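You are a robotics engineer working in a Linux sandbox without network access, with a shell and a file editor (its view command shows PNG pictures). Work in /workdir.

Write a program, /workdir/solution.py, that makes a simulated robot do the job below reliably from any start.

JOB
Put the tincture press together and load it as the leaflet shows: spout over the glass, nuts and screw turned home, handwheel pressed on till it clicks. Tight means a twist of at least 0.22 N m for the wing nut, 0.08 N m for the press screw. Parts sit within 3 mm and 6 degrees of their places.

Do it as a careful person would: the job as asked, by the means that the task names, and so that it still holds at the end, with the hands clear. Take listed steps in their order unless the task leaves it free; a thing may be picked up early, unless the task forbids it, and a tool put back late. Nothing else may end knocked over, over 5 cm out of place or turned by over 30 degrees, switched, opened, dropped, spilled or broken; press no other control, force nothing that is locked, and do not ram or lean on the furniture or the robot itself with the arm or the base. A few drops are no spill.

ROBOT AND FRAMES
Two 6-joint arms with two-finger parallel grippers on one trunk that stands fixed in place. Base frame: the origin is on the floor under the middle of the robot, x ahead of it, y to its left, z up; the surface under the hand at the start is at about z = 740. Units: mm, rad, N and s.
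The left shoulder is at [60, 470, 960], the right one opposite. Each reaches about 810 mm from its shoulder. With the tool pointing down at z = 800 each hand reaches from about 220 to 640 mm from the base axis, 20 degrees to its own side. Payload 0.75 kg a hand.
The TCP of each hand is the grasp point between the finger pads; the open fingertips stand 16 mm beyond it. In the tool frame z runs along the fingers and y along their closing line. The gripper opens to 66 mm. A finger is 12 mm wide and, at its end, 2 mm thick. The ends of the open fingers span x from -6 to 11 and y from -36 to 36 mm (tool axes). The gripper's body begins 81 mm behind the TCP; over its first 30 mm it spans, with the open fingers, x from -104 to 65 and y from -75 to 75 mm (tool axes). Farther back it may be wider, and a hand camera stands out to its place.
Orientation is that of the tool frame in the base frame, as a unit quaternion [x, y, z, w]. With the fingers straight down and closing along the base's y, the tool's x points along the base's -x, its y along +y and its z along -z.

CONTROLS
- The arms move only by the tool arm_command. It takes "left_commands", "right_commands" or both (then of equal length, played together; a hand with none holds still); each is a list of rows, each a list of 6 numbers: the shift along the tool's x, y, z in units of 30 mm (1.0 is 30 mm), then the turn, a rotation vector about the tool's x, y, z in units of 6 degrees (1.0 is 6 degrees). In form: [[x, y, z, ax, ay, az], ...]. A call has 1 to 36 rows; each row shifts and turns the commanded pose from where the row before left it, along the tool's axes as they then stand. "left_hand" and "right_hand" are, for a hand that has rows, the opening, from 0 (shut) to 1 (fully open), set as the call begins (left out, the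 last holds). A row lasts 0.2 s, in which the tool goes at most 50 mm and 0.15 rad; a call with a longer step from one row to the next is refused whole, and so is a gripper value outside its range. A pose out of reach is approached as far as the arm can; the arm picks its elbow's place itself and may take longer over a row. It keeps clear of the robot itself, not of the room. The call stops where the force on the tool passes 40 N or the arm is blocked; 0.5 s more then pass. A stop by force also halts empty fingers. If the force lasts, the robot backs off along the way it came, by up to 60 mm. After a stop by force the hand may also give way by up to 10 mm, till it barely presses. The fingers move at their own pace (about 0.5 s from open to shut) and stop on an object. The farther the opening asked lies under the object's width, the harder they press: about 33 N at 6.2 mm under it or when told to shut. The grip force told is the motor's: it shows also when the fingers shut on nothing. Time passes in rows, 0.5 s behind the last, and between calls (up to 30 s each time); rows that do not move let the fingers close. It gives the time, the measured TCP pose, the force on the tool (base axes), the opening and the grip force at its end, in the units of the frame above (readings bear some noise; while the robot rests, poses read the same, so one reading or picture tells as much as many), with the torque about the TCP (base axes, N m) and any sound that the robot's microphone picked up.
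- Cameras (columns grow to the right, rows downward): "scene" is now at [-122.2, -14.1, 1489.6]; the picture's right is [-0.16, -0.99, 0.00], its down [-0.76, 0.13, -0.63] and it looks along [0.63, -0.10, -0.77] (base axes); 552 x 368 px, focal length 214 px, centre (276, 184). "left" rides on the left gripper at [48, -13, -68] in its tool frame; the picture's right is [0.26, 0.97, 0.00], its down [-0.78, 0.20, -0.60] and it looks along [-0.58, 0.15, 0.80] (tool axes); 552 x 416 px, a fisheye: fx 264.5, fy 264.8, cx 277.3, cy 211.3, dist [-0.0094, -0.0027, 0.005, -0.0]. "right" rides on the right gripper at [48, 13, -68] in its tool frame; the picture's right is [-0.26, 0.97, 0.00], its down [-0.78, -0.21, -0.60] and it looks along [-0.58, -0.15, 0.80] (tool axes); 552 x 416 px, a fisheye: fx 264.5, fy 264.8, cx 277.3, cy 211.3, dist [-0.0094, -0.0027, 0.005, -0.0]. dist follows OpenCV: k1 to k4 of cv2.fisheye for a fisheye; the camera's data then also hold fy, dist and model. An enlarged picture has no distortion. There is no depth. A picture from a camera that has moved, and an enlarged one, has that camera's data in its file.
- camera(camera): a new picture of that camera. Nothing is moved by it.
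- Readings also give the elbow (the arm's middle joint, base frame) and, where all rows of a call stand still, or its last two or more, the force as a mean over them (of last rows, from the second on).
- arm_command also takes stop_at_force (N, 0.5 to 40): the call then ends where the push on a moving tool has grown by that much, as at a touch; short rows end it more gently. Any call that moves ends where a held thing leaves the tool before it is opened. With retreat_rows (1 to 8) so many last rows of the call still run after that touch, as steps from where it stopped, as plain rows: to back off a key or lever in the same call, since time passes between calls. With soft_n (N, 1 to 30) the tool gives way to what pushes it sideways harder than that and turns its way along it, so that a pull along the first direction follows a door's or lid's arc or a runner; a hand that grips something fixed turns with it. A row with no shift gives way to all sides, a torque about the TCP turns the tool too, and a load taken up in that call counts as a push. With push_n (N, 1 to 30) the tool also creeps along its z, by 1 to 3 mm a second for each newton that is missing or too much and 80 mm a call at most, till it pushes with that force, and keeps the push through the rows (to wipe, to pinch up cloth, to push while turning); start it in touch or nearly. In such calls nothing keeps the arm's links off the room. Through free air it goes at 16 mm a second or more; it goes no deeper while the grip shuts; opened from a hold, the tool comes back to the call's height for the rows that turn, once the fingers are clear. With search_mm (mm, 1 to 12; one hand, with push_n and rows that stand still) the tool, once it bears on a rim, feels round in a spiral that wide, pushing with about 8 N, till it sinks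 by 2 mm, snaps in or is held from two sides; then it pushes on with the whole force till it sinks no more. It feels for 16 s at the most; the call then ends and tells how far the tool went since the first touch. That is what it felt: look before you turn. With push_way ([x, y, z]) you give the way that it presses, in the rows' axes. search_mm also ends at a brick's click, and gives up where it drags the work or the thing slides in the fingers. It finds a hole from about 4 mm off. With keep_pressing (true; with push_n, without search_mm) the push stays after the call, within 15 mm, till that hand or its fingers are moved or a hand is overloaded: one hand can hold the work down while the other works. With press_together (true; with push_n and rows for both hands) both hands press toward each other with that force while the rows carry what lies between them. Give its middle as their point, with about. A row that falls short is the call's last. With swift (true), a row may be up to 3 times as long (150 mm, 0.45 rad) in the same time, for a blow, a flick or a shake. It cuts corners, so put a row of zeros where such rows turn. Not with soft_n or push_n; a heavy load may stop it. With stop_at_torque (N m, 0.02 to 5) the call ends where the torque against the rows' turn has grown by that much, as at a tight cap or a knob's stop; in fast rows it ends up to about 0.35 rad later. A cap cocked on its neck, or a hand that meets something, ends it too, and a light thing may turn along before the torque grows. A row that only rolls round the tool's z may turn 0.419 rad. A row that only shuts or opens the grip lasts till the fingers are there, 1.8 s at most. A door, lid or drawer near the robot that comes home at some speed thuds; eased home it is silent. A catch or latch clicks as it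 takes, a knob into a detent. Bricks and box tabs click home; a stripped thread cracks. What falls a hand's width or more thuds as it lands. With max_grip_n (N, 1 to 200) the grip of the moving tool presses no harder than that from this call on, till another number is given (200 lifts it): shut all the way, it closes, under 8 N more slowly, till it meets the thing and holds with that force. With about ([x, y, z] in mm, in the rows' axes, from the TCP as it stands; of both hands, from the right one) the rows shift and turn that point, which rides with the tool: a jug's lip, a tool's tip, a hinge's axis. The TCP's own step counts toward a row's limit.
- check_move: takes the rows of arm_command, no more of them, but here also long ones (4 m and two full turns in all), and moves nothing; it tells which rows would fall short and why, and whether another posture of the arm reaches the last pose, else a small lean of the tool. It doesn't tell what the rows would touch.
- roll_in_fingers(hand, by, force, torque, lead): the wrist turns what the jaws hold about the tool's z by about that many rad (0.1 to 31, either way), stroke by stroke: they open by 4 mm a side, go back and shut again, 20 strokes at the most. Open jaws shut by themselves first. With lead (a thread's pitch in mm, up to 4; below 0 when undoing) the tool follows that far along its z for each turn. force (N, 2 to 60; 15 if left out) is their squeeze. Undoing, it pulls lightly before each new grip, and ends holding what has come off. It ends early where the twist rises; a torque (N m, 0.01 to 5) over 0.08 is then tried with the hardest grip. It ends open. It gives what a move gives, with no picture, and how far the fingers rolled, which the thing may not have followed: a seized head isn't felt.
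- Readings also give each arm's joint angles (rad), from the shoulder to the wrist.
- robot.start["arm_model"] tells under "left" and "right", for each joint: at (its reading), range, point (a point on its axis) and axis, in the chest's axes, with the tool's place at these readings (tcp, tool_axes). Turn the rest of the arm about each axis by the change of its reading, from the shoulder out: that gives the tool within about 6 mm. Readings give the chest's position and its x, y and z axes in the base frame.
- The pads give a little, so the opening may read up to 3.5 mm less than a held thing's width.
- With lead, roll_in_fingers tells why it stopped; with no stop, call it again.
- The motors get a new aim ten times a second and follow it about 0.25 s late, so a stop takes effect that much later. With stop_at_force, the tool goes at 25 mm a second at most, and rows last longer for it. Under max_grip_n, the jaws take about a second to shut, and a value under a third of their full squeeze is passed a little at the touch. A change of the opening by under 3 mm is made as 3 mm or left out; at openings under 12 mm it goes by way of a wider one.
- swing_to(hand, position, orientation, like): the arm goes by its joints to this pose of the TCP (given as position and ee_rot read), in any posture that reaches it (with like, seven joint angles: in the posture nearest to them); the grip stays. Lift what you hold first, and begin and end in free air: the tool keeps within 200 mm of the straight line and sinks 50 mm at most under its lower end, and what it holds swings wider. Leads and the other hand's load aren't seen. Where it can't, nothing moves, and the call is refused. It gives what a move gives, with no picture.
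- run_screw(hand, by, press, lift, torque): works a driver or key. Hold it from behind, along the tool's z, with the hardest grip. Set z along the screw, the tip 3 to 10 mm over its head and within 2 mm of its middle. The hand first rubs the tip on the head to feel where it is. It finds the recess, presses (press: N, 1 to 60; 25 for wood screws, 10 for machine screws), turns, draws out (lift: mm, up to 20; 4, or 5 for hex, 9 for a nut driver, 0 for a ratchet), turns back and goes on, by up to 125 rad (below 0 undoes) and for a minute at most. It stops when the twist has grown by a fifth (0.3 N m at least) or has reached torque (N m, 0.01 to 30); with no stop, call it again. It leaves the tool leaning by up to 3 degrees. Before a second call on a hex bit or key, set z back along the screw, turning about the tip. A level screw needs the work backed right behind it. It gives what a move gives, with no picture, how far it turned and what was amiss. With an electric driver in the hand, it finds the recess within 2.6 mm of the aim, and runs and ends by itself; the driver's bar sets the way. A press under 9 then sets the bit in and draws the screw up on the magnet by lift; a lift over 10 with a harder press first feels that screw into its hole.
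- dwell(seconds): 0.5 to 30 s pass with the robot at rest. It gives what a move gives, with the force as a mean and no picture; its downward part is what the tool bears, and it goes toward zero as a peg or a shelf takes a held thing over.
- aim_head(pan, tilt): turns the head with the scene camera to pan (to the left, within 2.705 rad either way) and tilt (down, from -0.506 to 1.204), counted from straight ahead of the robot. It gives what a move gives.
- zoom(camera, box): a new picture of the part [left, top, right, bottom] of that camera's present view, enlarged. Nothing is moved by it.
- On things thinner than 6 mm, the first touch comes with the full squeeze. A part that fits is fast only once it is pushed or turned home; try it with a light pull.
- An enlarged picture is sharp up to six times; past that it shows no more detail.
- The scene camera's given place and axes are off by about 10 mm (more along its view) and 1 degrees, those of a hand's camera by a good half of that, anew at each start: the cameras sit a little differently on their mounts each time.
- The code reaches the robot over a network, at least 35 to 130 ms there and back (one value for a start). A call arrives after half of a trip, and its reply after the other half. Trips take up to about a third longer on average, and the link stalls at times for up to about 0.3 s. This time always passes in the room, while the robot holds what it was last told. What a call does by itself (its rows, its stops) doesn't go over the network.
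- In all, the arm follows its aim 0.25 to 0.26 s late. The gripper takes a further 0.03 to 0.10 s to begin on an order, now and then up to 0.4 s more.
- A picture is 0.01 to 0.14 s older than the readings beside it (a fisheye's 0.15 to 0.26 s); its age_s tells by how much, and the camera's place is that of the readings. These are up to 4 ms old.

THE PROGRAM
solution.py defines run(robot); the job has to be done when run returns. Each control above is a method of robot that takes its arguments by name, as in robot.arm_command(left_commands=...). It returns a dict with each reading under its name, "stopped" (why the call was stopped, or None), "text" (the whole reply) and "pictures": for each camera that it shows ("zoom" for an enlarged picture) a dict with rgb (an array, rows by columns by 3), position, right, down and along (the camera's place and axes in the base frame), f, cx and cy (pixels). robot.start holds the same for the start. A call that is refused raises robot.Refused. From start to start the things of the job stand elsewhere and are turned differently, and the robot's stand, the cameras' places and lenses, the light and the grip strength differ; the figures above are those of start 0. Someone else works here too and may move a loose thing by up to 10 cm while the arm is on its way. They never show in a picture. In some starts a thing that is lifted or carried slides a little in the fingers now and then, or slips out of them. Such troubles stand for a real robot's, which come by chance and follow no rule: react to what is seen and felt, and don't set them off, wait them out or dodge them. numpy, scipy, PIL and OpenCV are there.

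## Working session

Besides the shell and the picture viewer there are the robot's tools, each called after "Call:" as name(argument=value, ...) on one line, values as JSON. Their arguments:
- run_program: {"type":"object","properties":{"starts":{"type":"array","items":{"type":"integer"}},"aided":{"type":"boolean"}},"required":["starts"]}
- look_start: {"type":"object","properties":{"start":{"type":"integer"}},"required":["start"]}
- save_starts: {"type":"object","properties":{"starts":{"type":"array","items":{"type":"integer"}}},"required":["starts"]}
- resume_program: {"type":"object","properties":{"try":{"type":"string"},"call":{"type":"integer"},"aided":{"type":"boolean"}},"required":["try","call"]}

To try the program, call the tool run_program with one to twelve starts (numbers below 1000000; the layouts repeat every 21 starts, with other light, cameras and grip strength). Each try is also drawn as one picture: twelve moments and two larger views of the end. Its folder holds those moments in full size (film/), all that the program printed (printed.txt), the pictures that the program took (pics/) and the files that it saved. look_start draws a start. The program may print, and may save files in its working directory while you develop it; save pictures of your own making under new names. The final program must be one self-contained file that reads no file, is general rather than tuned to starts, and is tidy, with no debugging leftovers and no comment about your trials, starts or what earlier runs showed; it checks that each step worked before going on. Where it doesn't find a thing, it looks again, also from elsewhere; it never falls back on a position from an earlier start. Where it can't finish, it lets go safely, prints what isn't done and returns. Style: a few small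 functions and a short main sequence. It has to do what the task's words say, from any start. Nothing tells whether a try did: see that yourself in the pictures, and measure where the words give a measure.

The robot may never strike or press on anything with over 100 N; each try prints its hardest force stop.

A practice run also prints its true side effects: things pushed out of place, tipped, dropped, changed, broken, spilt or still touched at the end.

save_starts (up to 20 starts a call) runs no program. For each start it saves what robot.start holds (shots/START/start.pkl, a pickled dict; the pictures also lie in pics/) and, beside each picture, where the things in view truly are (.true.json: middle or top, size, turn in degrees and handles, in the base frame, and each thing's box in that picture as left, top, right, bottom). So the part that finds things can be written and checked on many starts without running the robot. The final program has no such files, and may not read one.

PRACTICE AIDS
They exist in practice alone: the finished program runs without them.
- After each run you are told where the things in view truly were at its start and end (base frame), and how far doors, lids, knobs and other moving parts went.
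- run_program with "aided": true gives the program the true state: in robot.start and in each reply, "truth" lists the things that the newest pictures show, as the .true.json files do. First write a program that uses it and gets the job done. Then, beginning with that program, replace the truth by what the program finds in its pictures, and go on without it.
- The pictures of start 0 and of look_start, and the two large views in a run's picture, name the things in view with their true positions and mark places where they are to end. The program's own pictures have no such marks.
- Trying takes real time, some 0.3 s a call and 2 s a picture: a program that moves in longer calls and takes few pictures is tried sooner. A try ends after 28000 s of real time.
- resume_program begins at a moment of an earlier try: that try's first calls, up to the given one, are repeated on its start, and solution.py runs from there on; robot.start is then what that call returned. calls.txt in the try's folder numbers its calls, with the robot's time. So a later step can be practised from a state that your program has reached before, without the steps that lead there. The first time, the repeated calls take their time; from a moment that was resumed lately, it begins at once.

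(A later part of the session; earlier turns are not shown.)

View /workdir/pics/a.png

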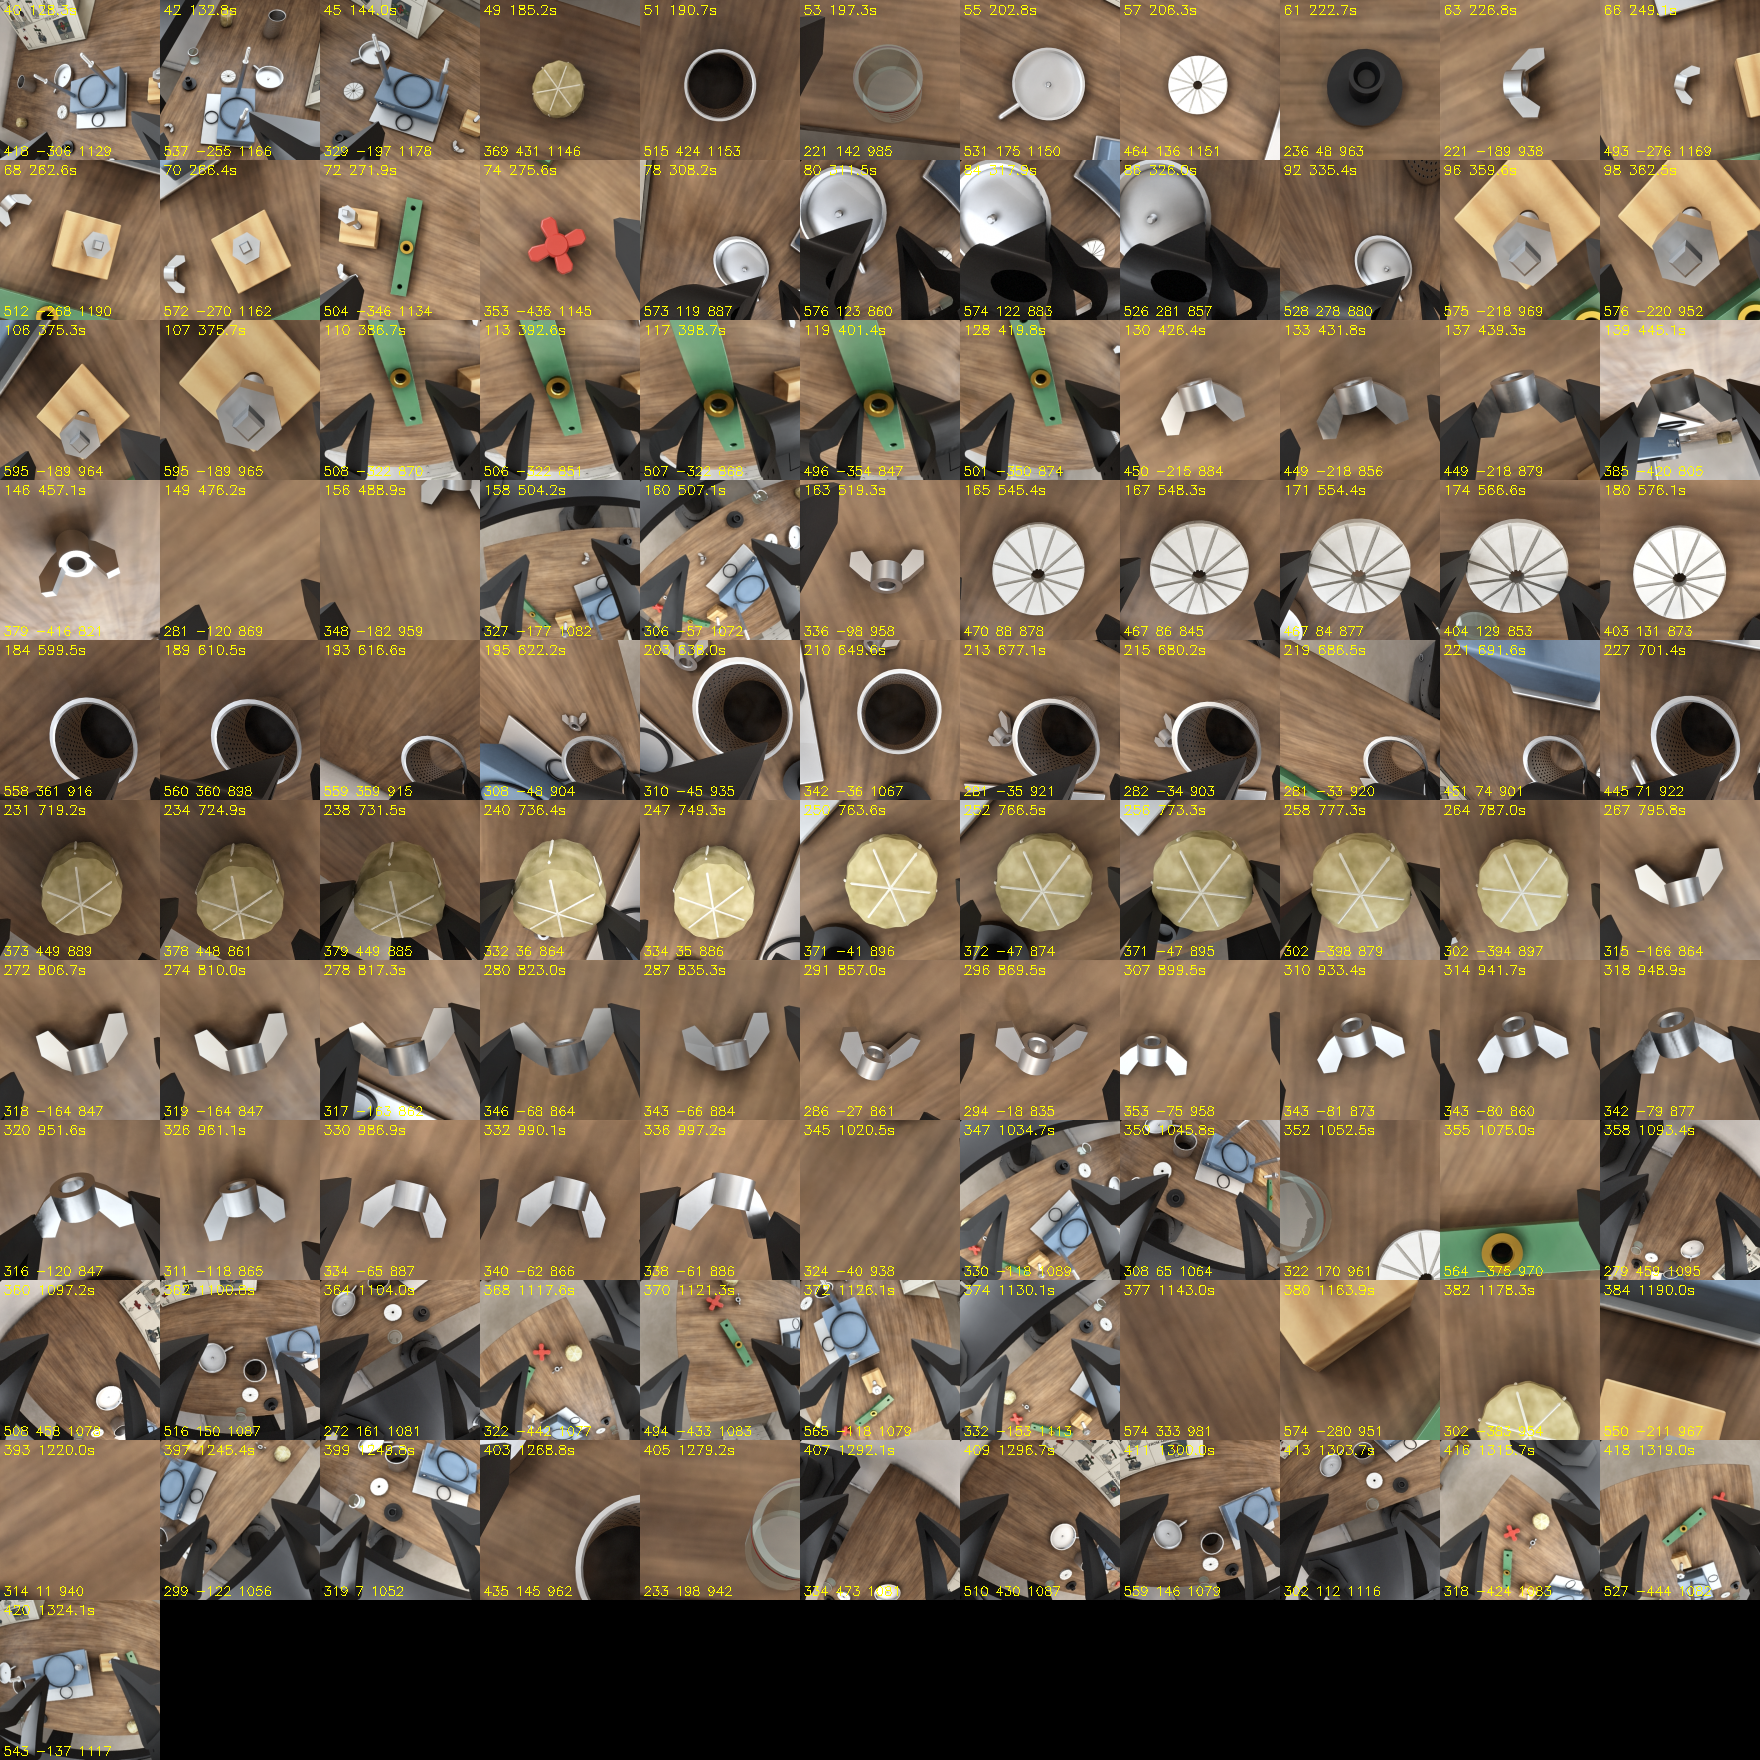

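View /workdir/runs/054_start303/film.png

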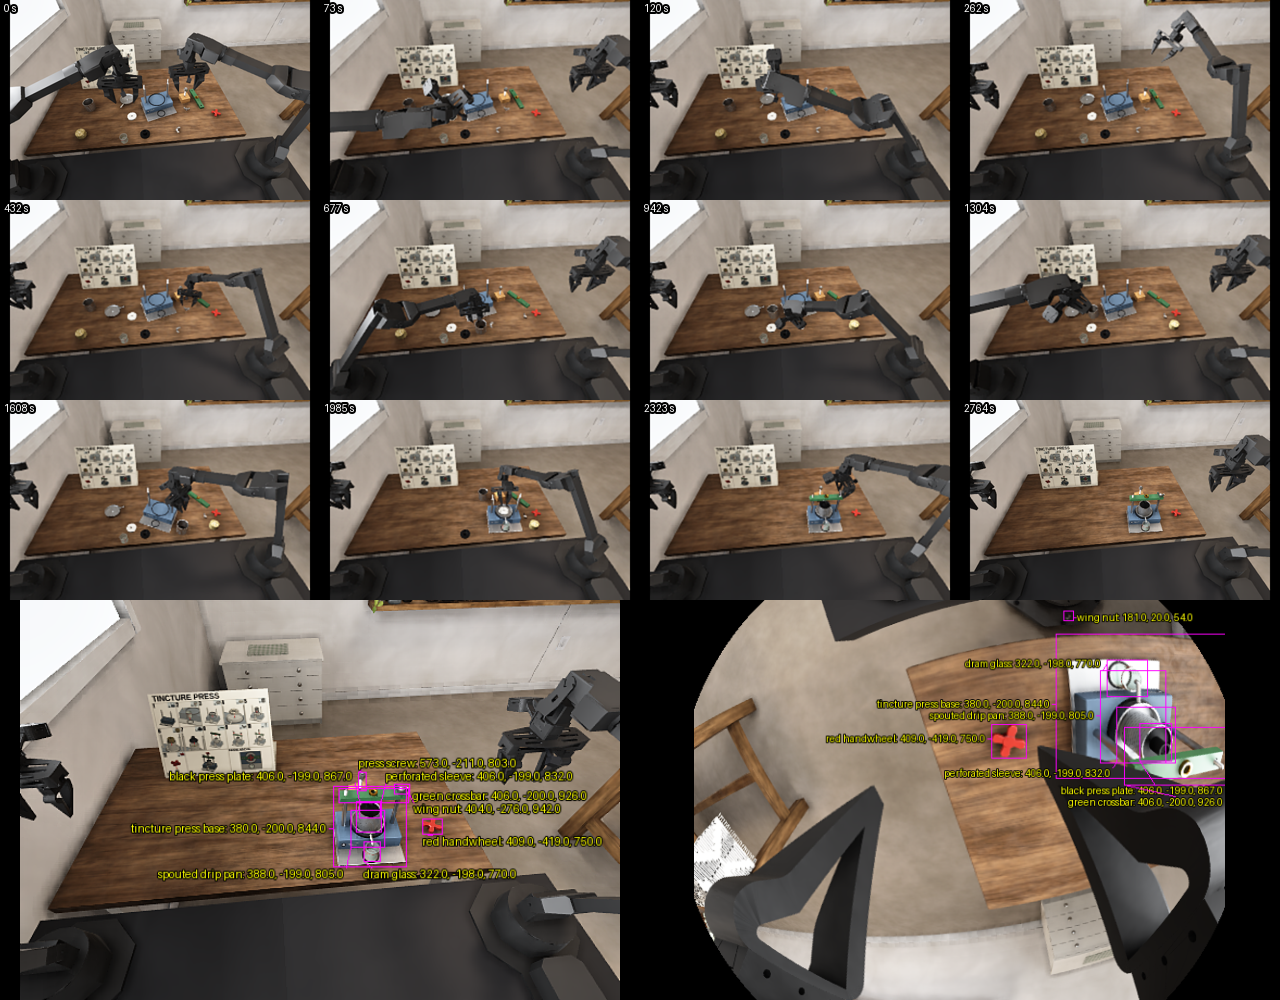

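```bash
cd /workdir; cat src/4_shapes.py src/6_room.py; sed -n 334,346p runs/054_start303/calls.txt; cat dev/data.py | head -60
```

```text
# ---------------------------------------------------------------- shapes

def circle(r, z, x=0, y=0, n=720):
    return np.c_[x + r * np.cos(around(n)), y + r * np.sin(around(n)), np.full(n, z)]


def rectangle(x0, x1, y0, y1, z):
    return np.array([(x0, y0, z), (x1, y0, z), (x1, y1, z), (x0, y1, z)], float)


def prism(outline, other_z):
    return np.vstack([outline, outline * [1, 1, 0] + [0, 0, other_z]])


def cylinder(r, z0, z1, x=0, y=0):
    return prism(circle(r, z0, x, y, 20), z1)


def upright(r, z0, z1):
    return r, (0, 0, z0), (0, 0, z1)


def edge(corners, closed=True, far_side=False):
    """Rows of point, direction and a flag for edges that only show where they face away from the eye."""
    corners = np.array(corners, float)
    corners = np.vstack([corners, corners[:1]]) if closed else corners
    marks = np.r_[0, np.cumsum(norm(np.diff(corners, axis=0), axis=1))]
    count = int(2.6 * np.sqrt(marks[-1])) + 1
    wanted = (np.arange(count) + 0.5) / count * marks[-1]
    points = resample(corners, marks, wanted)
    along = resample(corners, marks, wanted + 0.01) - points
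    return np.c_[points, along / norm(along, axis=1)[:, None], np.full(count, far_side)]


class Solid:
    """A convex body, with a convex hollow if it has one."""

    def __init__(self, corners, hollow=None):
        self.corners, self.hollow = np.array(corners, float), None if hollow is None else Solid(hollow)
        self.faces = np.unique(ConvexHull(self.corners).equations.round(4), axis=0)

    def span(self, points, eye, grow):
        """The stretch of each line from a point (0) to the eye (1) that lies inside."""
        room = grow - self.faces[:, 3] - points @ self.faces[:, :3].T
        rate = (eye - points) @ self.faces[:, :3].T + 1e-9
        return (np.where(rate < 0, room / rate, 0).max(1).clip(0, None),
                np.where(rate > 0, room / rate, 1).min(1).clip(None, 1))

    def hides(self, points, eye, grow=-0.4):
        enter, leave = self.span(points, eye, grow)
        if self.hollow is None:
            return enter < leave
        first, last = self.hollow.span(points, eye, -grow)
        return (enter < leave) & ((first > enter) | (last < leave))


def tube(outer, inner, z0, z1, y=0):
    return Solid(cylinder(outer, z0, z1, 0, y), cylinder(inner + 0.2, z0 - 1, z1 + 1, 0, y))


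@dataclass(eq=False)
class Grasp:
    tool: np.ndarray    # the tool's pose in the part's frame
    width: float
    opening: float
    firm: bool = True   # fit to mount the part with, not just to shift it on the table
    squeeze: float = 200
    risk: float = 0     # a cost for holding the part so
    toll: float = 0.01  # and one for each mm that it is carried so


def grasps(y, z, yaws, floor, width, opening, tilts=(0, 0.2, 0.4, 0.6, 0.8), frame=np.eye(4), **kind):
    """Grasps at a point y from the axis, turned round the axis and tilted, with the fingertips above a floor."""
    yaw, tilt = mesh(yaws, np.unique(np.r_[tilts, np.negative(tilts)]))
    depth = np.minimum((z - floor - 6 * abs(np.sin(tilt))) / np.cos(tilt), 12)
    tools = frame @ pose(z=z, yaw=yaw) @ pose(y=y, pitch=PI + tilt) @ pose(x=-3.5, z=depth - FINGERTIP)
    return [Grasp(tool, width, opening, **kind) for tool in tools]


@dataclass(eq=False)
class Shape:
    """What a part looks like and how it is held. Its origin is the middle of its underside."""
    name: str
    colour: str
    face: float                                     # the height over the table at which that colour shows
    solids: list
    edges: list
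    rounds: list = field(default_factory=list)      # the radius and the two ends of each cylinder
    grasps: list = field(default_factory=list)
    turns: int = 0                                  # its symmetry about z; 0 for a round part
    spin: float = 0                                 # how far it may have turned about z unnoticed
    rests: tuple = (np.eye(4),)                     # the poses that it can lie in
    leans: tuple = ()                               # others that it can be let go in
    support: float = 0.55                           # the share of its edges that a good picture shows
    fallen: "Shape" = None                          # how it lies and is held once it has toppled

    def __post_init__(self):
        self.edges = np.vstack(self.edges)
        self.corners = np.vstack([solid.corners for solid in self.solids])
        self.cloud = np.vstack([self.corners, self.edges[:, :3]])
        self.height = self.corners[:, 2].max()
        self.radius = norm(place(self.rests[0], self.corners)[:, :2], axis=1).max()

    def middle(self, T):
        """The upright frame at the middle of the shape at T."""
        return pose(*place(T, np.array([[0, 0, self.height / 2]]))[0], heading(T))

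    def yaws(self, step):
        """The turns about z that look different."""
        return np.arange(0, 2 * PI / self.turns - 1e-6, step) if self.turns else np.zeros(1)

    def outline(self, eye):
        """The points and directions of the edges that an eye in the shape's frame sees."""
        rows = [self.edges]
        for r, *ends in self.rounds:
            axis = unit(np.subtract(*ends))
            side = np.cross(axis, eye - ends[0])
            share = min(r / norm(side), 1)
            for sign in (-1, 1):
                rows.append(edge(ends + r * (sign * np.sqrt(1 - share**2) * unit(side)
                                             + share * unit(np.cross(side, axis))), False))
        rows = np.vstack(rows)
        faces_eye = np.sum((eye - rows[:, :3]) * np.cross(rows[:, 3:6], [0, 0, 1]), 1) > 0
        rows = rows[~(faces_eye & (rows[:, 6] > 0))]
        rows = rows[~self.hides(rows[:, :3], eye)]
        return rows[:, :3], rows[:, 3:6]

    def hides(self, points, eye, grow=-0.4):
        return np.any([solid.hides(points, eye, grow) for solid in self.solids], 0) & (self.colour != "clear")


def rim_edges(outer, inner, z0, z1, y):
    return [edge(circle(outer, z0, 0, y)), edge(circle(outer, z1, 0, y), far_side=True),
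            edge(circle(inner, z0, 0, y)), edge(circle(inner, z1, 0, y)[::-1], far_side=True)]


AXIS_Y, GLASS_Y, POSTS = 26.8, -57.6, (-75, 75)
ABOUT_FACE = pose(0, 2 * AXIS_Y, 0, PI)     # the base turned so shows the same block and posts
BLOCK = rectangle(-93.8, 93.8, -30, 83.4, 53.9)
WING = np.array([(8.5, 0, 2.1), (12, 0, 4.2), (20, 0, 12), (20, 0, 21), (14, 0, 22), (7, 0, 11)])
WINGS = [WING * [side, 1, 1] for side in (-1, 1)]
LYING, TIPPED = (pose(z=8.5 * np.cos(dip), roll=PI / 2 + dip) @ pose(z=-11) for dip in (0, 0.55))
ROLLED = LYING @ pose(yaw=[0, -0.31, 0.31])     # a lying nut rolls on its hub until a wing meets the table
SPOKE = np.array([(11, -6, 19), (23, -8, 19), (29, -4.5, 19), (29, 4.5, 19), (23, 8, 19), (11, 6, 19)], float)
SPOKES = place(pose(yaw=around(4)), SPOKE)
HEXAGON = place(pose(yaw=PI / 6), circle(12.7, 102, n=6))
ANY_WAY = around(24)

BASE = Shape(
    "base", "blue", 54, turns=1, support=0.45,
    solids=[Solid(prism(BLOCK, 6)), Solid(prism(rectangle(-100, 100, -86, 86, 6), 0))]
    + [Solid(cylinder(r, 55, top, x, AXIS_Y)) for x in POSTS for r, top in ((7, 175), (4, 209))]
    + [tube(55.3, 50.5, 55, 59, y=AXIS_Y), tube(25.5, 21.7, 7, 10.5, y=GLASS_Y)],
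    edges=[edge(BLOCK), edge(BLOCK * [1, 1, 0] + [0, 0, 8.5]), edge(rectangle(-100, 100, -86, 86, 6))]
    + [edge([corner, corner * [1, 1, 0] + [0, 0, 8]], False) for corner in BLOCK]
    + rim_edges(55.3, 50.5, 55.5, 59.3, AXIS_Y) + rim_edges(25.5, 21.8, 7.4, 10.8, GLASS_Y)
    + [edge(circle(r, z, x, AXIS_Y)) for x in POSTS for r, z in ((7, 55), (7, 175), (3, 209))],
    rounds=[(r, (x, AXIS_Y, z0), (x, AXIS_Y, z1)) for x in POSTS for r, z0, z1 in ((7, 55, 175), (4, 175, 207))],
    grasps=[grasp for x in POSTS
            for grasp in grasps(0, 135, ANY_WAY, 60, 14, 60, (0.5, 0.65, 0.8), frame=pose(x, AXIS_Y))])
GLASS = Shape(
    "glass", "clear", 26,
    solids=[Solid(cylinder(21, 0, 44))],
    edges=[edge(circle(r, z)) for r, z in ((21, 44), (17.7, 44), (21, 0.5))]
    + [edge(circle(21, z)[::-1], far_side=True) for z in (38.4, 40.6)], rounds=[upright(21, 2, 42)],
    grasps=grasps(0, 33, ANY_WAY, 23, 42, 62))
PAN = Shape(
    "pan", "bright", 10, turns=1, spin=0.08,
    solids=[Solid(cylinder(50, 0, 3)), tube(50, 46.2, 3, 18), Solid(cylinder(3.7, 3, 13)),
            Solid(place(pose(0, -50, 8.8, roll=PI / 2), cylinder(2.7, 0, 36)))],
    edges=[edge(circle(50, 18)), edge(circle(46.2, 18)), edge(circle(2.6, 13)),
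           edge(place(pose(0, -45.9, 8.8, roll=PI / 2), circle(2.5, 0)))],
    rounds=[(2.7, (0, -52, 8.8), (0, -79, 8.8))],
    grasps=grasps(48, 13, ANY_WAY[np.cos(ANY_WAY) > -0.85], 6.5, 4, 24)
    + grasps(-48, 13, ANY_WAY[np.cos(ANY_WAY) < 0.85], 6.5, 4, 24))
DISC = Shape(
    "disc", "bright", 10,
    solids=[tube(29, 4.2, 0, 10)],
    edges=[edge(circle(29, 8.8)), edge(circle(29, 0)), edge(circle(4.4, 10))],
    grasps=grasps(0, 7, ANY_WAY, 2, 58, 66))
SLEEVE = Shape(
    "sleeve", "bright", 65,
    solids=[tube(33, 29.5, 0, 65)],
    edges=[edge(circle(33, 65)), edge(circle(29.5, 63.8))], rounds=[upright(33, 2, 63)],
    grasps=[grasp for y in (-31.3, 31.3) for grasp in grasps(y, 57, ANY_WAY, 45, 3.5, 22, (0, 0.25, 0.5))])
BUNDLE = Shape(
    "bundle", "herb", 36, support=0.45,
    solids=[Solid(cylinder(26, 0, 40))],
    edges=[edge(circle(24.5, 40))], rounds=[upright(26.5, 8, 32)],
    grasps=grasps(0, 32, ANY_WAY, 24, 53, 66, squeeze=5))
PLATE = Shape(
    "plate", "dark", 10,
    solids=[Solid(cylinder(29, 0, 7.7)), Solid(cylinder(12, 7, 34))],
    edges=[edge(circle(29, 7.7)), edge(circle(29, 0.3)), edge(circle(12, 34)), edge(circle(9, 34))],
    rounds=[upright(12, 8, 33)],
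    grasps=grasps(0, 27, ANY_WAY, 17, 24, 46))
BAR = Shape(
    "crossbar", "green", 16, turns=2, spin=0.05,
    solids=[Solid(prism(rectangle(-92, 92, -15, 15, 16), 0)), Solid(cylinder(12, 16, 22))],
    edges=[edge(rectangle(-92, 92, -15, 15, 16)), edge(rectangle(-92, 92, -15, 15, 0)),
           edge(circle(12, 22)), edge(circle(7.3, 22)), edge(circle(12, 16))]
    + [edge(circle(r, z, x)) for x in POSTS for r, z in ((5.5, 16), (4.5, 15))],
    grasps=grasps(0, 10, around(2), 3, 30, 54))
ON_BACK, ON_SIDE = pose(z=22, roll=PI), pose(z=15, roll=PI / 2) @ pose(z=-11)
BAR.fallen = replace(
    BAR, rests=(ON_BACK, ON_SIDE), leans=(np.eye(4), *pose(z=92, pitch=[-PI / 2, PI / 2]) @ pose(z=-8)),
    grasps=BAR.grasps + grasps(0, 16, around(2), 7, 30, 54, frame=inv(ON_BACK), firm=False)
    + grasps(0, 15, around(2), 3, 22, 46, frame=inv(ON_SIDE), firm=False))
FRAME = Shape(
    "base with crossbar", "blue", 54, support=0.45, rounds=BASE.rounds,
    solids=BASE.solids + [Solid(solid.corners + [0, AXIS_Y, 175]) for solid in BAR.solids],
    edges=[BASE.edges[abs(BASE.edges[:, 2] - 57.5) > 2.2], BAR.edges + [0, AXIS_Y, 175, 0, 0, 0, 0]])
NUT = Shape(
    "wing nut", "bright", 9, turns=2, spin=0.18, support=0.45, rests=(np.eye(4), LYING, TIPPED),
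    leans=(*ROLLED[1:], *(pose(z=8.5 * abs(np.sin(roll)), roll=roll) for roll in (-0.55, -0.4, -0.2, 0.2, 0.4, 0.55))),
    solids=[Solid(cylinder(8.5, 0, 11))] + [Solid(np.vstack([w + [0, 1.75, 0], w - [0, 1.75, 0]])) for w in WINGS],
    edges=[edge(circle(r, z)) for r in (8.5, 5.1) for z in (0, 11.1)]
    + [edge(w[k:k + 2] + [0, y, 0], False) for w in WINGS for y in (-1.75, 1.75) for k in range(5)],
    rounds=[upright(8.45, 0, 11)],
    grasps=grasps(0, 16, around(2) + PI / 2, 7, 40, 56, (0, 0.2, 0.4, 0.6))
    + grasps(0, 7, around(2), 1.5, 17, 40, (0, 0.4, 0.7), firm=False)
    + grasps(0, 8.5, around(2), 2, 13, 36, (0, 0.3, 0.55, 0.8), inv(LYING) @ pose(y=5.5), firm=False)
    + [grasp for rest in (*ROLLED, TIPPED) for grasp in grasps(
        0, 8.5, around(2) + PI / 2, 0, 40, 54, (0.2, 0.45, 0.65, 0.85), inv(rest) @ pose(y=-5),
        firm=False, squeeze=6, toll=0.09)])
SCREW = Shape(
    "press screw", "bright", 110, turns=2, spin=0.2,
    solids=[Solid(prism(HEXAGON, 86)), Solid(prism(rectangle(-4, 4, -4, 4, 110), 102)),
            Solid(cylinder(5.8, 40.5, 86)), Solid(cylinder(4.5, 0, 41))],
    edges=[edge(HEXAGON), edge(HEXAGON - [0, 0, 16]), edge(rectangle(-4, 4, -4, 4, 109)),
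           edge(rectangle(-4, 4, -4, 4, 102)), edge(circle(5.8, 40.5)), edge(circle(4.5, 3))]
    + [edge([corner, corner - [0, 0, 16]], False) for corner in HEXAGON],
    rounds=[upright(5.8, 41, 85), upright(4.5, 4, 40)],
    grasps=grasps(0, 96, around(6) + PI / 2, 87, 22, 44))
for end_on in SCREW.grasps:
    end_on.risk = 12 * (end_on.tool[2, 0] > 0.3)    # the camera then looks along the screw and cannot tell its lean
PRONE = pose(31, 0, 11, pitch=PI / 2 - 0.075) @ pose(z=-86, yaw=around(6))
SCREW.fallen = replace(
    SCREW, face=10, support=0.45, rests=(PRONE[0],), leans=(*PRONE[1:],),
    grasps=grasps(0, 94, around(6), 87, 24, 44, (0.6, 0.8, 1.0))
    + [grasp for rest in PRONE
       for grasp in grasps(0, 11, around(2), 2, 24, 44, frame=inv(rest) @ pose(39), firm=False)])
WHEEL = Shape(
    "handwheel", "red", 18, turns=4, spin=0.12,
    solids=[Solid(cylinder(11, 0, 20))] + [Solid(prism(spoke, 9)) for spoke in SPOKES],
    edges=[edge(circle(10, 20)), edge(circle(11, 0))]
    + [edge(spoke - [0, 0, 1], False, True) for spoke in SPOKES]
    + [edge(spoke - [0, 0, 10], False) for spoke in SPOKES],
    grasps=grasps(0, 14, around(4), 7, 58, 66))
HOLDER = Shape(
    "holder", "pine", 40, turns=4, spin=0.08,
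    solids=[Solid(prism(rectangle(-30, 30, -30, 30, 40), 0))],
    edges=[edge(rectangle(-30, 30, -30, 30, 40)), edge(rectangle(-30, 30, -30, 30, 0))]
    + [edge([corner, corner - [0, 0, 40]], False) for corner in rectangle(-30, 30, -30, 30, 40)])

FINGER = np.array([(x, y, z) for z, xs, ys in ((15.7, (-0.7, 9.5), (0, 1.5)), (-41, (-22, 26), (4, 22)),
                                               (-48, (-26, 30), (4, 28)), (-71, (-20, 24), (5, 29)))
                   for x in xs for y in ys], float)
FINGERS = [Solid(FINGER * [1, side, 1]) for side in (-1, 1)]
FINGER_LINE = np.array([(-12.7, 2.7, -18.3), (-0.7, 0, 15.7), (9.5, 0, 15.4), (9.5, 1.2, 15.4), (19.1, 12, -23.3)])
OPEN_FINGERS = Shape(
    "fingers", "dark", 0, solids=[Solid(cylinder(1, 0, 1))],
    edges=[edge((FINGER_LINE[k:k + 2] + [0, WIDEST / 2, 0]) * [1, side, 1], False)
           for k in (0, 1, 3) for side in (-1, 1)])


# ---------------------------------------------------------------- room to move

CELL, MAP_CORNER, MAP_SIZE = 2.0, np.array([-60, -840]), np.array([420, 840])
MAP_X, MAP_Y = np.indices(MAP_SIZE) * CELL + MAP_CORNER[:, None, None]
MARGINS = np.array([0, 2, 4, 6, 10, 14, 20, 30])
CROWDING = np.array([np.inf, 150, 30, 16, 9, 5, 2.5, 1, 0])      # the cost of keeping just so many margins


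def cells(points):
    index = np.clip((points[..., :2] - MAP_CORNER) / CELL + 0.5, 0, MAP_SIZE - 1).astype(np.int32)
    return index[..., 0], index[..., 1]


def footprint(points):
    hull = cv2.convexHull(np.ascontiguousarray(np.transpose(cells(points)[::-1])))
    return cv2.fillConvexPoly(np.zeros(MAP_SIZE, np.uint8), hull, 1) > 0


def covered(solid, T):
    cover = footprint(place(T, solid.corners))
    return cover & ~footprint(place(T, solid.hollow.corners)) if solid.hollow and lean(T) < 0.3 else cover


def widen(image, radius):
    size = 2 * int(radius / CELL) + 1
    return cv2.dilate(image, cv2.getStructuringElement(cv2.MORPH_ELLIPSE, (size, size)))


def depth_inside(mask):
    return cv2.distanceTransform(np.uint8(mask), cv2.DIST_L2, 5) * CELL


def lattice(xs, ys, zs, spacing=11):
    """Points all over the two z faces of a box."""
    return np.transpose(mesh(*(np.linspace(a, b, int((b - a) / spacing) + 2) for a, b in (xs, ys)), zs))


FINGER_POINTS = np.vstack([lattice((-2 - 0.35 * back, 10 + 0.3 * back), (0, 2 + 0.33 * back), [FINGERTIP - back])
                           for back in (0, 8, 18, 30, 44, 60)])
HAND_POINTS = np.vstack([lattice((-38, 30), (-77, 77), (-75, -102)), lattice((42, 66), (-28, 28), (-73, -95)),
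                         lattice((-116, -45), (-25, 25), (-100, -142)),
                         lattice((-35, 35), (-35, 35), (-150, -220), 24)])
FOREARM_POINTS = np.vstack([circle(42, z, n=8) for z in range(60, 320, 25)])
FOREARM_UNDERSIDE = np.transpose(mesh([30], [0], range(150, 320, 10)))      # a post fits between the points above


class Terrain:
    """The heights of what stands on the table, and of what may stand beyond the stretch that the parts lie on."""

    def __init__(self, things, beyond):
        from_shoulder = np.hypot(MAP_X - 60, abs(MAP_Y) - 470)
        height = TABLE + np.select([from_shoulder < 75, from_shoulder < 115, MAP_X < 180], [270, 110, 95], -4)
        height = height.astype(np.float32)
        for shape, T in things:
            for solid in shape.solids:
                cover = covered(solid, T)
                height[cover] = np.maximum(height[cover], place(T, solid.corners)[:, 2].max())
        self.levels = np.stack([widen(height, margin) for margin in MARGINS], -1).astype(np.int16)
        self.unknown = TABLE + np.select([beyond < 70, abs(MAP_Y) > 585, MAP_X > 260], [-8, 900, 275], -8)
        self.free = depth_inside((beyond < 20) & (height < TABLE))

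    def crowding(self, arm, q, opening, load=np.zeros((0, 3)), drop=0):
        """For each set of joint angles, a cost that grows as the arm and its load come near to things."""
        costs, opening = [np.zeros(0)], np.broadcast_to(opening, len(q))
        for first in range(0, len(q), 300):
            some = slice(first, first + 300)
            tools, elbows = arm.forward(q[some]), arm.elbow(q[some])
            fingers = FINGER_POINTS + opening[some, None, None] * [0, 0.5, 0]
            body = np.hstack([place(tools, HAND_POINTS), place(elbows, FOREARM_POINTS)]) - [0, 0, 6]
            points = np.hstack([body, place(tools, fingers), place(tools, fingers * [1, -1, 1]), place(tools, load)])
            spots, z, underside = cells(points), points[..., 2] - drop, place(elbows, FOREARM_UNDERSIDE)
            kept = np.all(z[..., None] > self.levels[spots] - 0.5, 1).sum(1)
            kept *= np.all(underside[..., 2] - drop > self.levels[cells(underside)][..., -1], 1)
            costs.append(CROWDING[kept] + 0.5 * np.sum(z < self.unknown[spots], 1))
        return np.concatenate(costs)

    def route(self, arm, goal, load=np.zeros((0, 3))):
        """Joint angles that lift the tool, swing it over what is in the way and lower it onto the goal."""
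        ends, best = (arm.planned, goal), (np.inf, None)
        lowest = max(T[2, 3] for T in ends)
        for level in np.arange(lowest, max(TABLE + 480, lowest + 1), 20):
            up, down = (arm.inverse(pose(z=np.linspace(0, level - T[2, 3], 12)) @ T) for T in ends)
            up, down = arm.within_limits(up, arm.plan), arm.within_limits(down, down[0])
            across = np.linspace(up[-1], down[-1], int(abs(up[-1] - down[-1]).max() / 0.04) + 2)
            cost = (min(self.crowding(arm, across, arm.gap, load, 18).max(), 200) + 0.06 * (level - TABLE)
                    + 0.3 * min(self.crowding(arm, np.vstack([up[2:], down[2:]]), arm.gap, load).max(), 200))
            if cost < best[0]:
                best = cost, np.vstack([up, across, down[::-1]])
            if best[0] < 0.06 * (level + 20 - TABLE):
                break
        return best[1]


334 994.5 s arm_command
335 997.1 s arm_command
336 997.2 s zoom
337 1001.4 s arm_command
338 1002.8 s arm_command
339 1004.3 s arm_command
340 1006.5 s arm_command
341 1008.1 s arm_command
342 1009.5 s arm_command
343 1015.3 s arm_command
344 1020.4 s arm_command
345 1020.5 s zoom
346 1034.5 s arm_command
import sys, pickle, json, glob, os, time
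sys.path.insert(0,'/workdir')
import numpy as np, cv2
from PIL import Image
import types
S=types.ModuleType('S'); sys.modules['S']=S
exec(compile(''.join(open(f).read() for f in sorted(glob.glob('/workdir/src/*.py'))),'S','exec'),S.__dict__)
from S import *
np.set_printoptions(precision=2, suppress=True, linewidth=220)
def picture(f):
    p=json.load(open(f.replace('.png','.json'))); p['rgb']=np.array(Image.open(f).convert('RGB')); return p
class Stub: pass
def load_run(run):
    """arms, views (with .file, .call) of a logged run"""
    log=pickle.load(open(run+'/log.pkl','rb')); r=Stub()
    if log[0][0]=='start': r.start=dict(log[0][2]); log=log[1:]
    else: r.start=pickle.load(open('/workdir/shots/%s/start.pkl'%run.split('start')[-1],'rb'))
    r.start['pictures']={h:picture(f'{run}/pics/000_{h}.png') for h in ('left','right')}
    arms={h:Arm(r,h) for h in ('left','right')}
    files=[f for f in sorted(glob.glob(run+'/pics/*.png'),key=lambda f:int(os.path.basename(f).split('_')[0])) if '/000_' not in f]; views=[]; k=0
    for i,(name,kw,out) in enumerate(log):
        if 'left_position' in out:
            for a in arms.values(): a.take(out)
        if name in('camera','zoom'):
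            if kw['camera']!='scene':
                v=View(arms[kw['camera']],picture(files[k])); v.file=files[k]; v.call=i+1; v.truth=out.get('truth'); views.append(v)
            k+=1
    return arms,views,log
def truths(s):
    T=[]
    for c in ('scene','left','right'):
        for t in json.load(open(f'/workdir/shots/{s}/pics/000_{c}.true.json'))['things']:
            if not any(u['name']==t['name'] and u['centre']==t['centre'] for u in T): T.append(t)
    return T
KEY={'base':'BASE','glass':'GLASS','pan':'PAN','disc':'DISC','sleeve':'SLEEVE','bundle':'BUNDLE','plate':'PLATE','crossbar':'BAR','nut':'NUT','screw':'SCREW','handwheel':'WHEEL','holder':'HOLDER'}
def true_pose(t):
    k=KEY.get(t['name'].split()[-1])
    if not k: return None,None
    sh=getattr(S,k); T=pose(*t['centre'][:2],TABLE,np.radians(t['yaw']))
    if k=='PAN': T=T@pose(y=18)
    if k=='NUT': T=T@LYING
    if k=='SCREW': T=T@pose(z=8)
    return sh,T
def overlay(v,items,scale=1.0,gamma=0.8):
    im=cv2.resize((255*v.rgb**gamma).astype(np.uint8),None,fx=scale,fy=scale,interpolation=cv2.INTER_CUBIC)
    for i,(sh,T) in enumerate(items):
        _,uv,_=v.outline(sh,T,[o for j,o in enumerate(items) if j!=i])
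        for u in uv: cv2.circle(im,tuple(np.round(((u+.5)*scale-.5)*16).astype(int).tolist()),18,[(255,0,255),(0,255,0),(0,255,255),(255,255,0)][i%4],-1,cv2.LINE_AA,4)
    return im
def sheet(ims,cols,out='/workdir/pics/a.png'):
    h=max(i.shape[0] for i in ims); w=max(i.shape[1] for i in ims); R=-(-len(ims)//cols); o=np.zeros((R*h,cols*w,3),np.uint8)
    for k,i in enumerate(ims):
        if i.ndim==2: i=np.dstack([i]*3)
        o[k//cols*h:k//cols*h+i.shape[0],k%cols*w:k%cols*w+i.shape[1]]=i
    Image.fromarray(o).save(out)
STARTS=[0,2,3,4,5,7,9,11,13,14,15,17]
S.pickle=pickle; exec(open('/workdir/dev/note.py').read(),S.__dict__); DEG=S.DEG
def load_bench(run, check=None):
    whole=pickle.load(open('/workdir/runs/%s/state.pkl'%run,'rb')); st=whole['checks'][check] if check else whole
    r=Stub(); r.start=whole['origin']; b=Bench(r); S.restore(b,st)
```

```bash
cd /workdir/dev; O=a H=200 C=9 python3 fv.py 054_start307 0 120; cat ../src/5_vision.py
```

```text
201 201 54
# ---------------------------------------------------------------- seeing

class View(Lens):
    """One picture from a hand camera."""

    def __init__(self, arm, picture):
        super().__init__(picture)
        self.arm, self.read, self.gap = arm, arm.read, arm.gap
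        self.in_tool = inv(arm.forward(self.read)) @ self.given
        self.pixels = picture["rgb"]

    @property
    def rgb(self):
        return np.float32(self.pixels) / 255

    def pose_for(self, offsets, mount_error):
        return self.arm.forward(self.read + offsets) @ twist(mount_error) @ self.in_tool

    @property
    def pose(self):
        return self.pose_for(self.arm.offsets, self.arm.mount_error)

    @property
    def tool(self):
        return self.pose @ inv(self.arm.camera)

    def outline(self, shape, T, others=()):
        """Visible edge points of a shape at T, in its own frame, with their pixels and normals."""
        to_camera = inv(self.pose) @ T
        eye = inv(to_camera)[:3, 3]
        points, along = shape.outline(eye)
        seen = self.arm.clear(self, place(to_camera, points), self.gap) | (shape is OPEN_FINGERS)
        for other, at in others:
            to_other = inv(at) @ T
            seen &= ~other.hides(place(to_other, points), place(to_other, eye[None])[0], 0.2)
        points, along = points[seen], along[seen]
        pixels = self.project(place(to_camera, points))
        run = self.project(place(to_camera, points + 0.1 * along)) - pixels
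        return points, pixels, run[:, ::-1] * [1, -1] / (norm(run, axis=1)[:, None] + 1e-9)

    def scale(self, T):
        return self.focal[0] / norm(T[:3, 3] - self.pose[:3, 3])

    @lru_cache(3)
    def smooth(self, size):
        return cv2.GaussianBlur(np.sqrt(self.rgb + 0.01), (0, 0), 0.7 * size)

    @lru_cache(1)
    def edge_strengths(self):
        """For eight directions, how strong an edge lies at each pixel."""
        dx, dy = (cv2.Scharr(self.smooth(1), cv2.CV_32F, *d) / 32 for d in ((1, 0), (0, 1)))
        xx, xy, yy = (np.einsum("ijk,ijk->ij", a, b) for a, b in ((dx, dx), (dx, dy), (dy, dy)))
        strength = 255 * np.clip(np.sqrt(xx + yy) * 20 - 0.2, 0, 1)
        return [np.uint8(strength * ((c * c * xx + 2 * c * s * xy + s * s * yy) / (xx + yy + 1e-9)) ** 4)
                for c, s in np.float32(circle(1, 0, n=16)[:8, :2])]

    @lru_cache(6)
    def edge_maps(self, spread):
        """The same within `spread` pixels."""
        near = (cv2.dilate(strength, np.ones((spread | 1, spread | 1))) for strength in self.edge_strengths())
        return np.array([np.pad(cv2.GaussianBlur(image, (0, 0), spread / 2)[1:-1, 1:-1], 1) for image in near])

    def edge_merit(self, shape, T, moves, blur, others):
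        """For each of the poses T @ moves, how much of the shape's outline the picture shows."""
        points, _, normals = (a[::2] for a in self.outline(shape, T, others))
        maps = self.edge_maps(2 ** int(np.log2(np.clip(blur * self.scale(T), 1, 32)) + 0.5))
        pixels = self.project(place(inv(self.pose) @ T @ moves, points))
        u, v = np.moveaxis(np.clip(pixels + 0.5, 0, self.size - 1).astype(int), -1, 0)
        direction = np.round(np.arctan2(normals[:, 1], normals[:, 0]) * 8 / PI).astype(int) % 8
        return maps[direction, v, u].sum(1, dtype=float)

    def nearest_edges(self, pixels, normals, window):
        """The distance along each normal to the likeliest edge within the window, and whether there is one."""
        size = 2 ** int(np.log2(max(window / 3, 1)))
        offs = np.arange(-window - size, window + size + 0.01, size / 2)
        across = normals[:, None, ::-1] * [1, -1]
        line = pixels[:, None] + offs[:, None] * normals[:, None]
        colours = sum(sample(self.smooth(size), line + k * size * across) for k in (-1.5, 0, 1.5)) / 3
        slope = norm(gaussian_filter1d(colours, 1.0, axis=1, order=1, mode="nearest"), axis=2) * 1.15
        before, peak, after = slope[:, :-2], slope[:, 1:-1], slope[:, 2:]
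        merit = ((peak >= before) & (peak > after)) * np.minimum(peak, 0.06) * np.exp(-1.4 * (offs[1:-1] / window) ** 2)
        best = np.arange(len(pixels)), merit.argmax(1)
        shift = (before[best] - after[best]) / (before[best] - 2 * peak[best] + after[best] - 1e-9)
        return offs[1:-1][best[1]] + size / 4 * np.clip(shift, -1, 1), (merit[best] > 0) & (peak[best] > 0.011)


def sample(image, pixels):
    return cv2.remap(image, pixels.astype(np.float32), None, cv2.INTER_LINEAR, borderMode=cv2.BORDER_REPLICATE)


def search(view, shape, T, modes, others):
    """The mix of the modes (rows of small moves) that best lays the shape on the picture's edges."""
    trials = np.vstack([np.zeros(len(modes)), RANDOM.normal(size=(4000, len(modes)))])
    for blur in np.geomspace(max(abs(modes[:3, :3]).max() / 2.5, 1), 0.6, 7):
        moves = twist(trials @ modes)
        merit = view.edge_merit(shape, T @ moves[0], inv(moves[0]) @ moves, blur, others)
        best = trials[np.argsort(-merit * np.exp(-0.005 * np.sum(trials**2, 1)))[:30]]
        scatter = RANDOM.multivariate_normal(np.zeros(len(modes)), 0.3 * np.cov(best.T), 1200)
        trials = np.vstack([best, np.tile(best, (40, 1)) + scatter])
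    return best[0]


def refine(view, shape, T, modes, mix, others, windows):
    """Draw the outline onto the nearest edges, within ever smaller windows."""
    for window in windows:
        points, pixels, normals = view.outline(shape, T @ twist(mix @ modes), others)
        if len(points) < 8:
            return T, 0.0
        reach = max(window * view.scale(T), 2)
        offs, found = view.nearest_edges(pixels, normals, reach)
        moved = view.project(place(inv(view.pose) @ T @ twist((mix + 1e-3 * np.eye(len(mix))) @ modes), points))
        rates = np.sum((moved - pixels) * normals, -1) / 1e-3
        weights = found / (1 + (offs / (0.4 * reach)) ** 2) ** 2 / (0.7 * reach) ** 2
        mix = mix + np.linalg.solve(np.eye(len(mix)) + rates * weights @ rates.T, rates @ (weights * offs) - mix)
    return T @ twist(mix @ modes), np.sum(found & (abs(offs) < 0.5 * reach)) / max(len(points), 25)


def fit(view, shape, T, doubt, others=(), axes=None, windows=(2, 1.5, 1, 0.6, 0.6)):
    """The pose of a shape that is expected within `doubt` of T, along and about the axes of a frame.

    Gives the pose and the share of the visible edges that were found there.
    """
    axes = inv(T) @ (shape.middle(T) if axes is None else axes)
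    modes = np.vstack([untwist(axes @ twist(1e-3 * np.diag(doubt)) @ inv(axes)) / 1e-3, [0, 0, 0, 0, 0, shape.spin]])
    mixes = np.zeros(len(modes)), search(view, shape, T, modes, others)
    return max((refine(view, shape, T, modes, mix, others, windows) for mix in mixes), key=lambda found: found[1])


def calibrate(arms, sightings, bases):
    """Find the joint offsets, camera mounts and base poses that explain where the cameras saw the base.

    A sighting is a view, the base's pose in its camera's frame and that pose's number in `bases`.
    """
    def misses(x):
        frames = pose(x[24::3], x[25::3], TABLE, x[26::3]) @ pose(0, AXIS_Y, 100)
        out = []
        for arm, values in zip(arms, x[:24].reshape(2, 12)):
            out.append(values / np.repeat([0.015, 0.04, 6, 0.006], 3))
            out.append((twist(values[6:]) @ arm.mount @ arm.fingers_seen)[:3, 3] / 0.3)
            own = [(v.read, v.in_tool @ seen @ pose(0, AXIS_Y, 100), n) for v, seen, n in sightings if v.arm is arm]
            if own:
                read, seen, number = map(np.array, zip(*own))
                found = arm.forward(read + values[:6]) @ twist(values[6:]) @ seen
                out.append((untwist(inv(frames[number]) @ found) / np.repeat([0.7, 0.0025], 3)).ravel())
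        return np.concatenate(out)

    start = np.concatenate([np.r_[arm.offsets, arm.mount_error] for arm in arms]
                           + [(*T[:2, 3], heading(T)) for T in bases])
    x = least_squares(misses, start, loss="soft_l1", f_scale=2, x_scale="jac", ftol=1e-5).x
    for arm, values in zip(arms, x[:24].reshape(2, 12)):
        arm.offsets, arm.mount_error = values[:6], values[6:]
    bases[:] = pose(x[24::3], x[25::3], TABLE, x[26::3])
```

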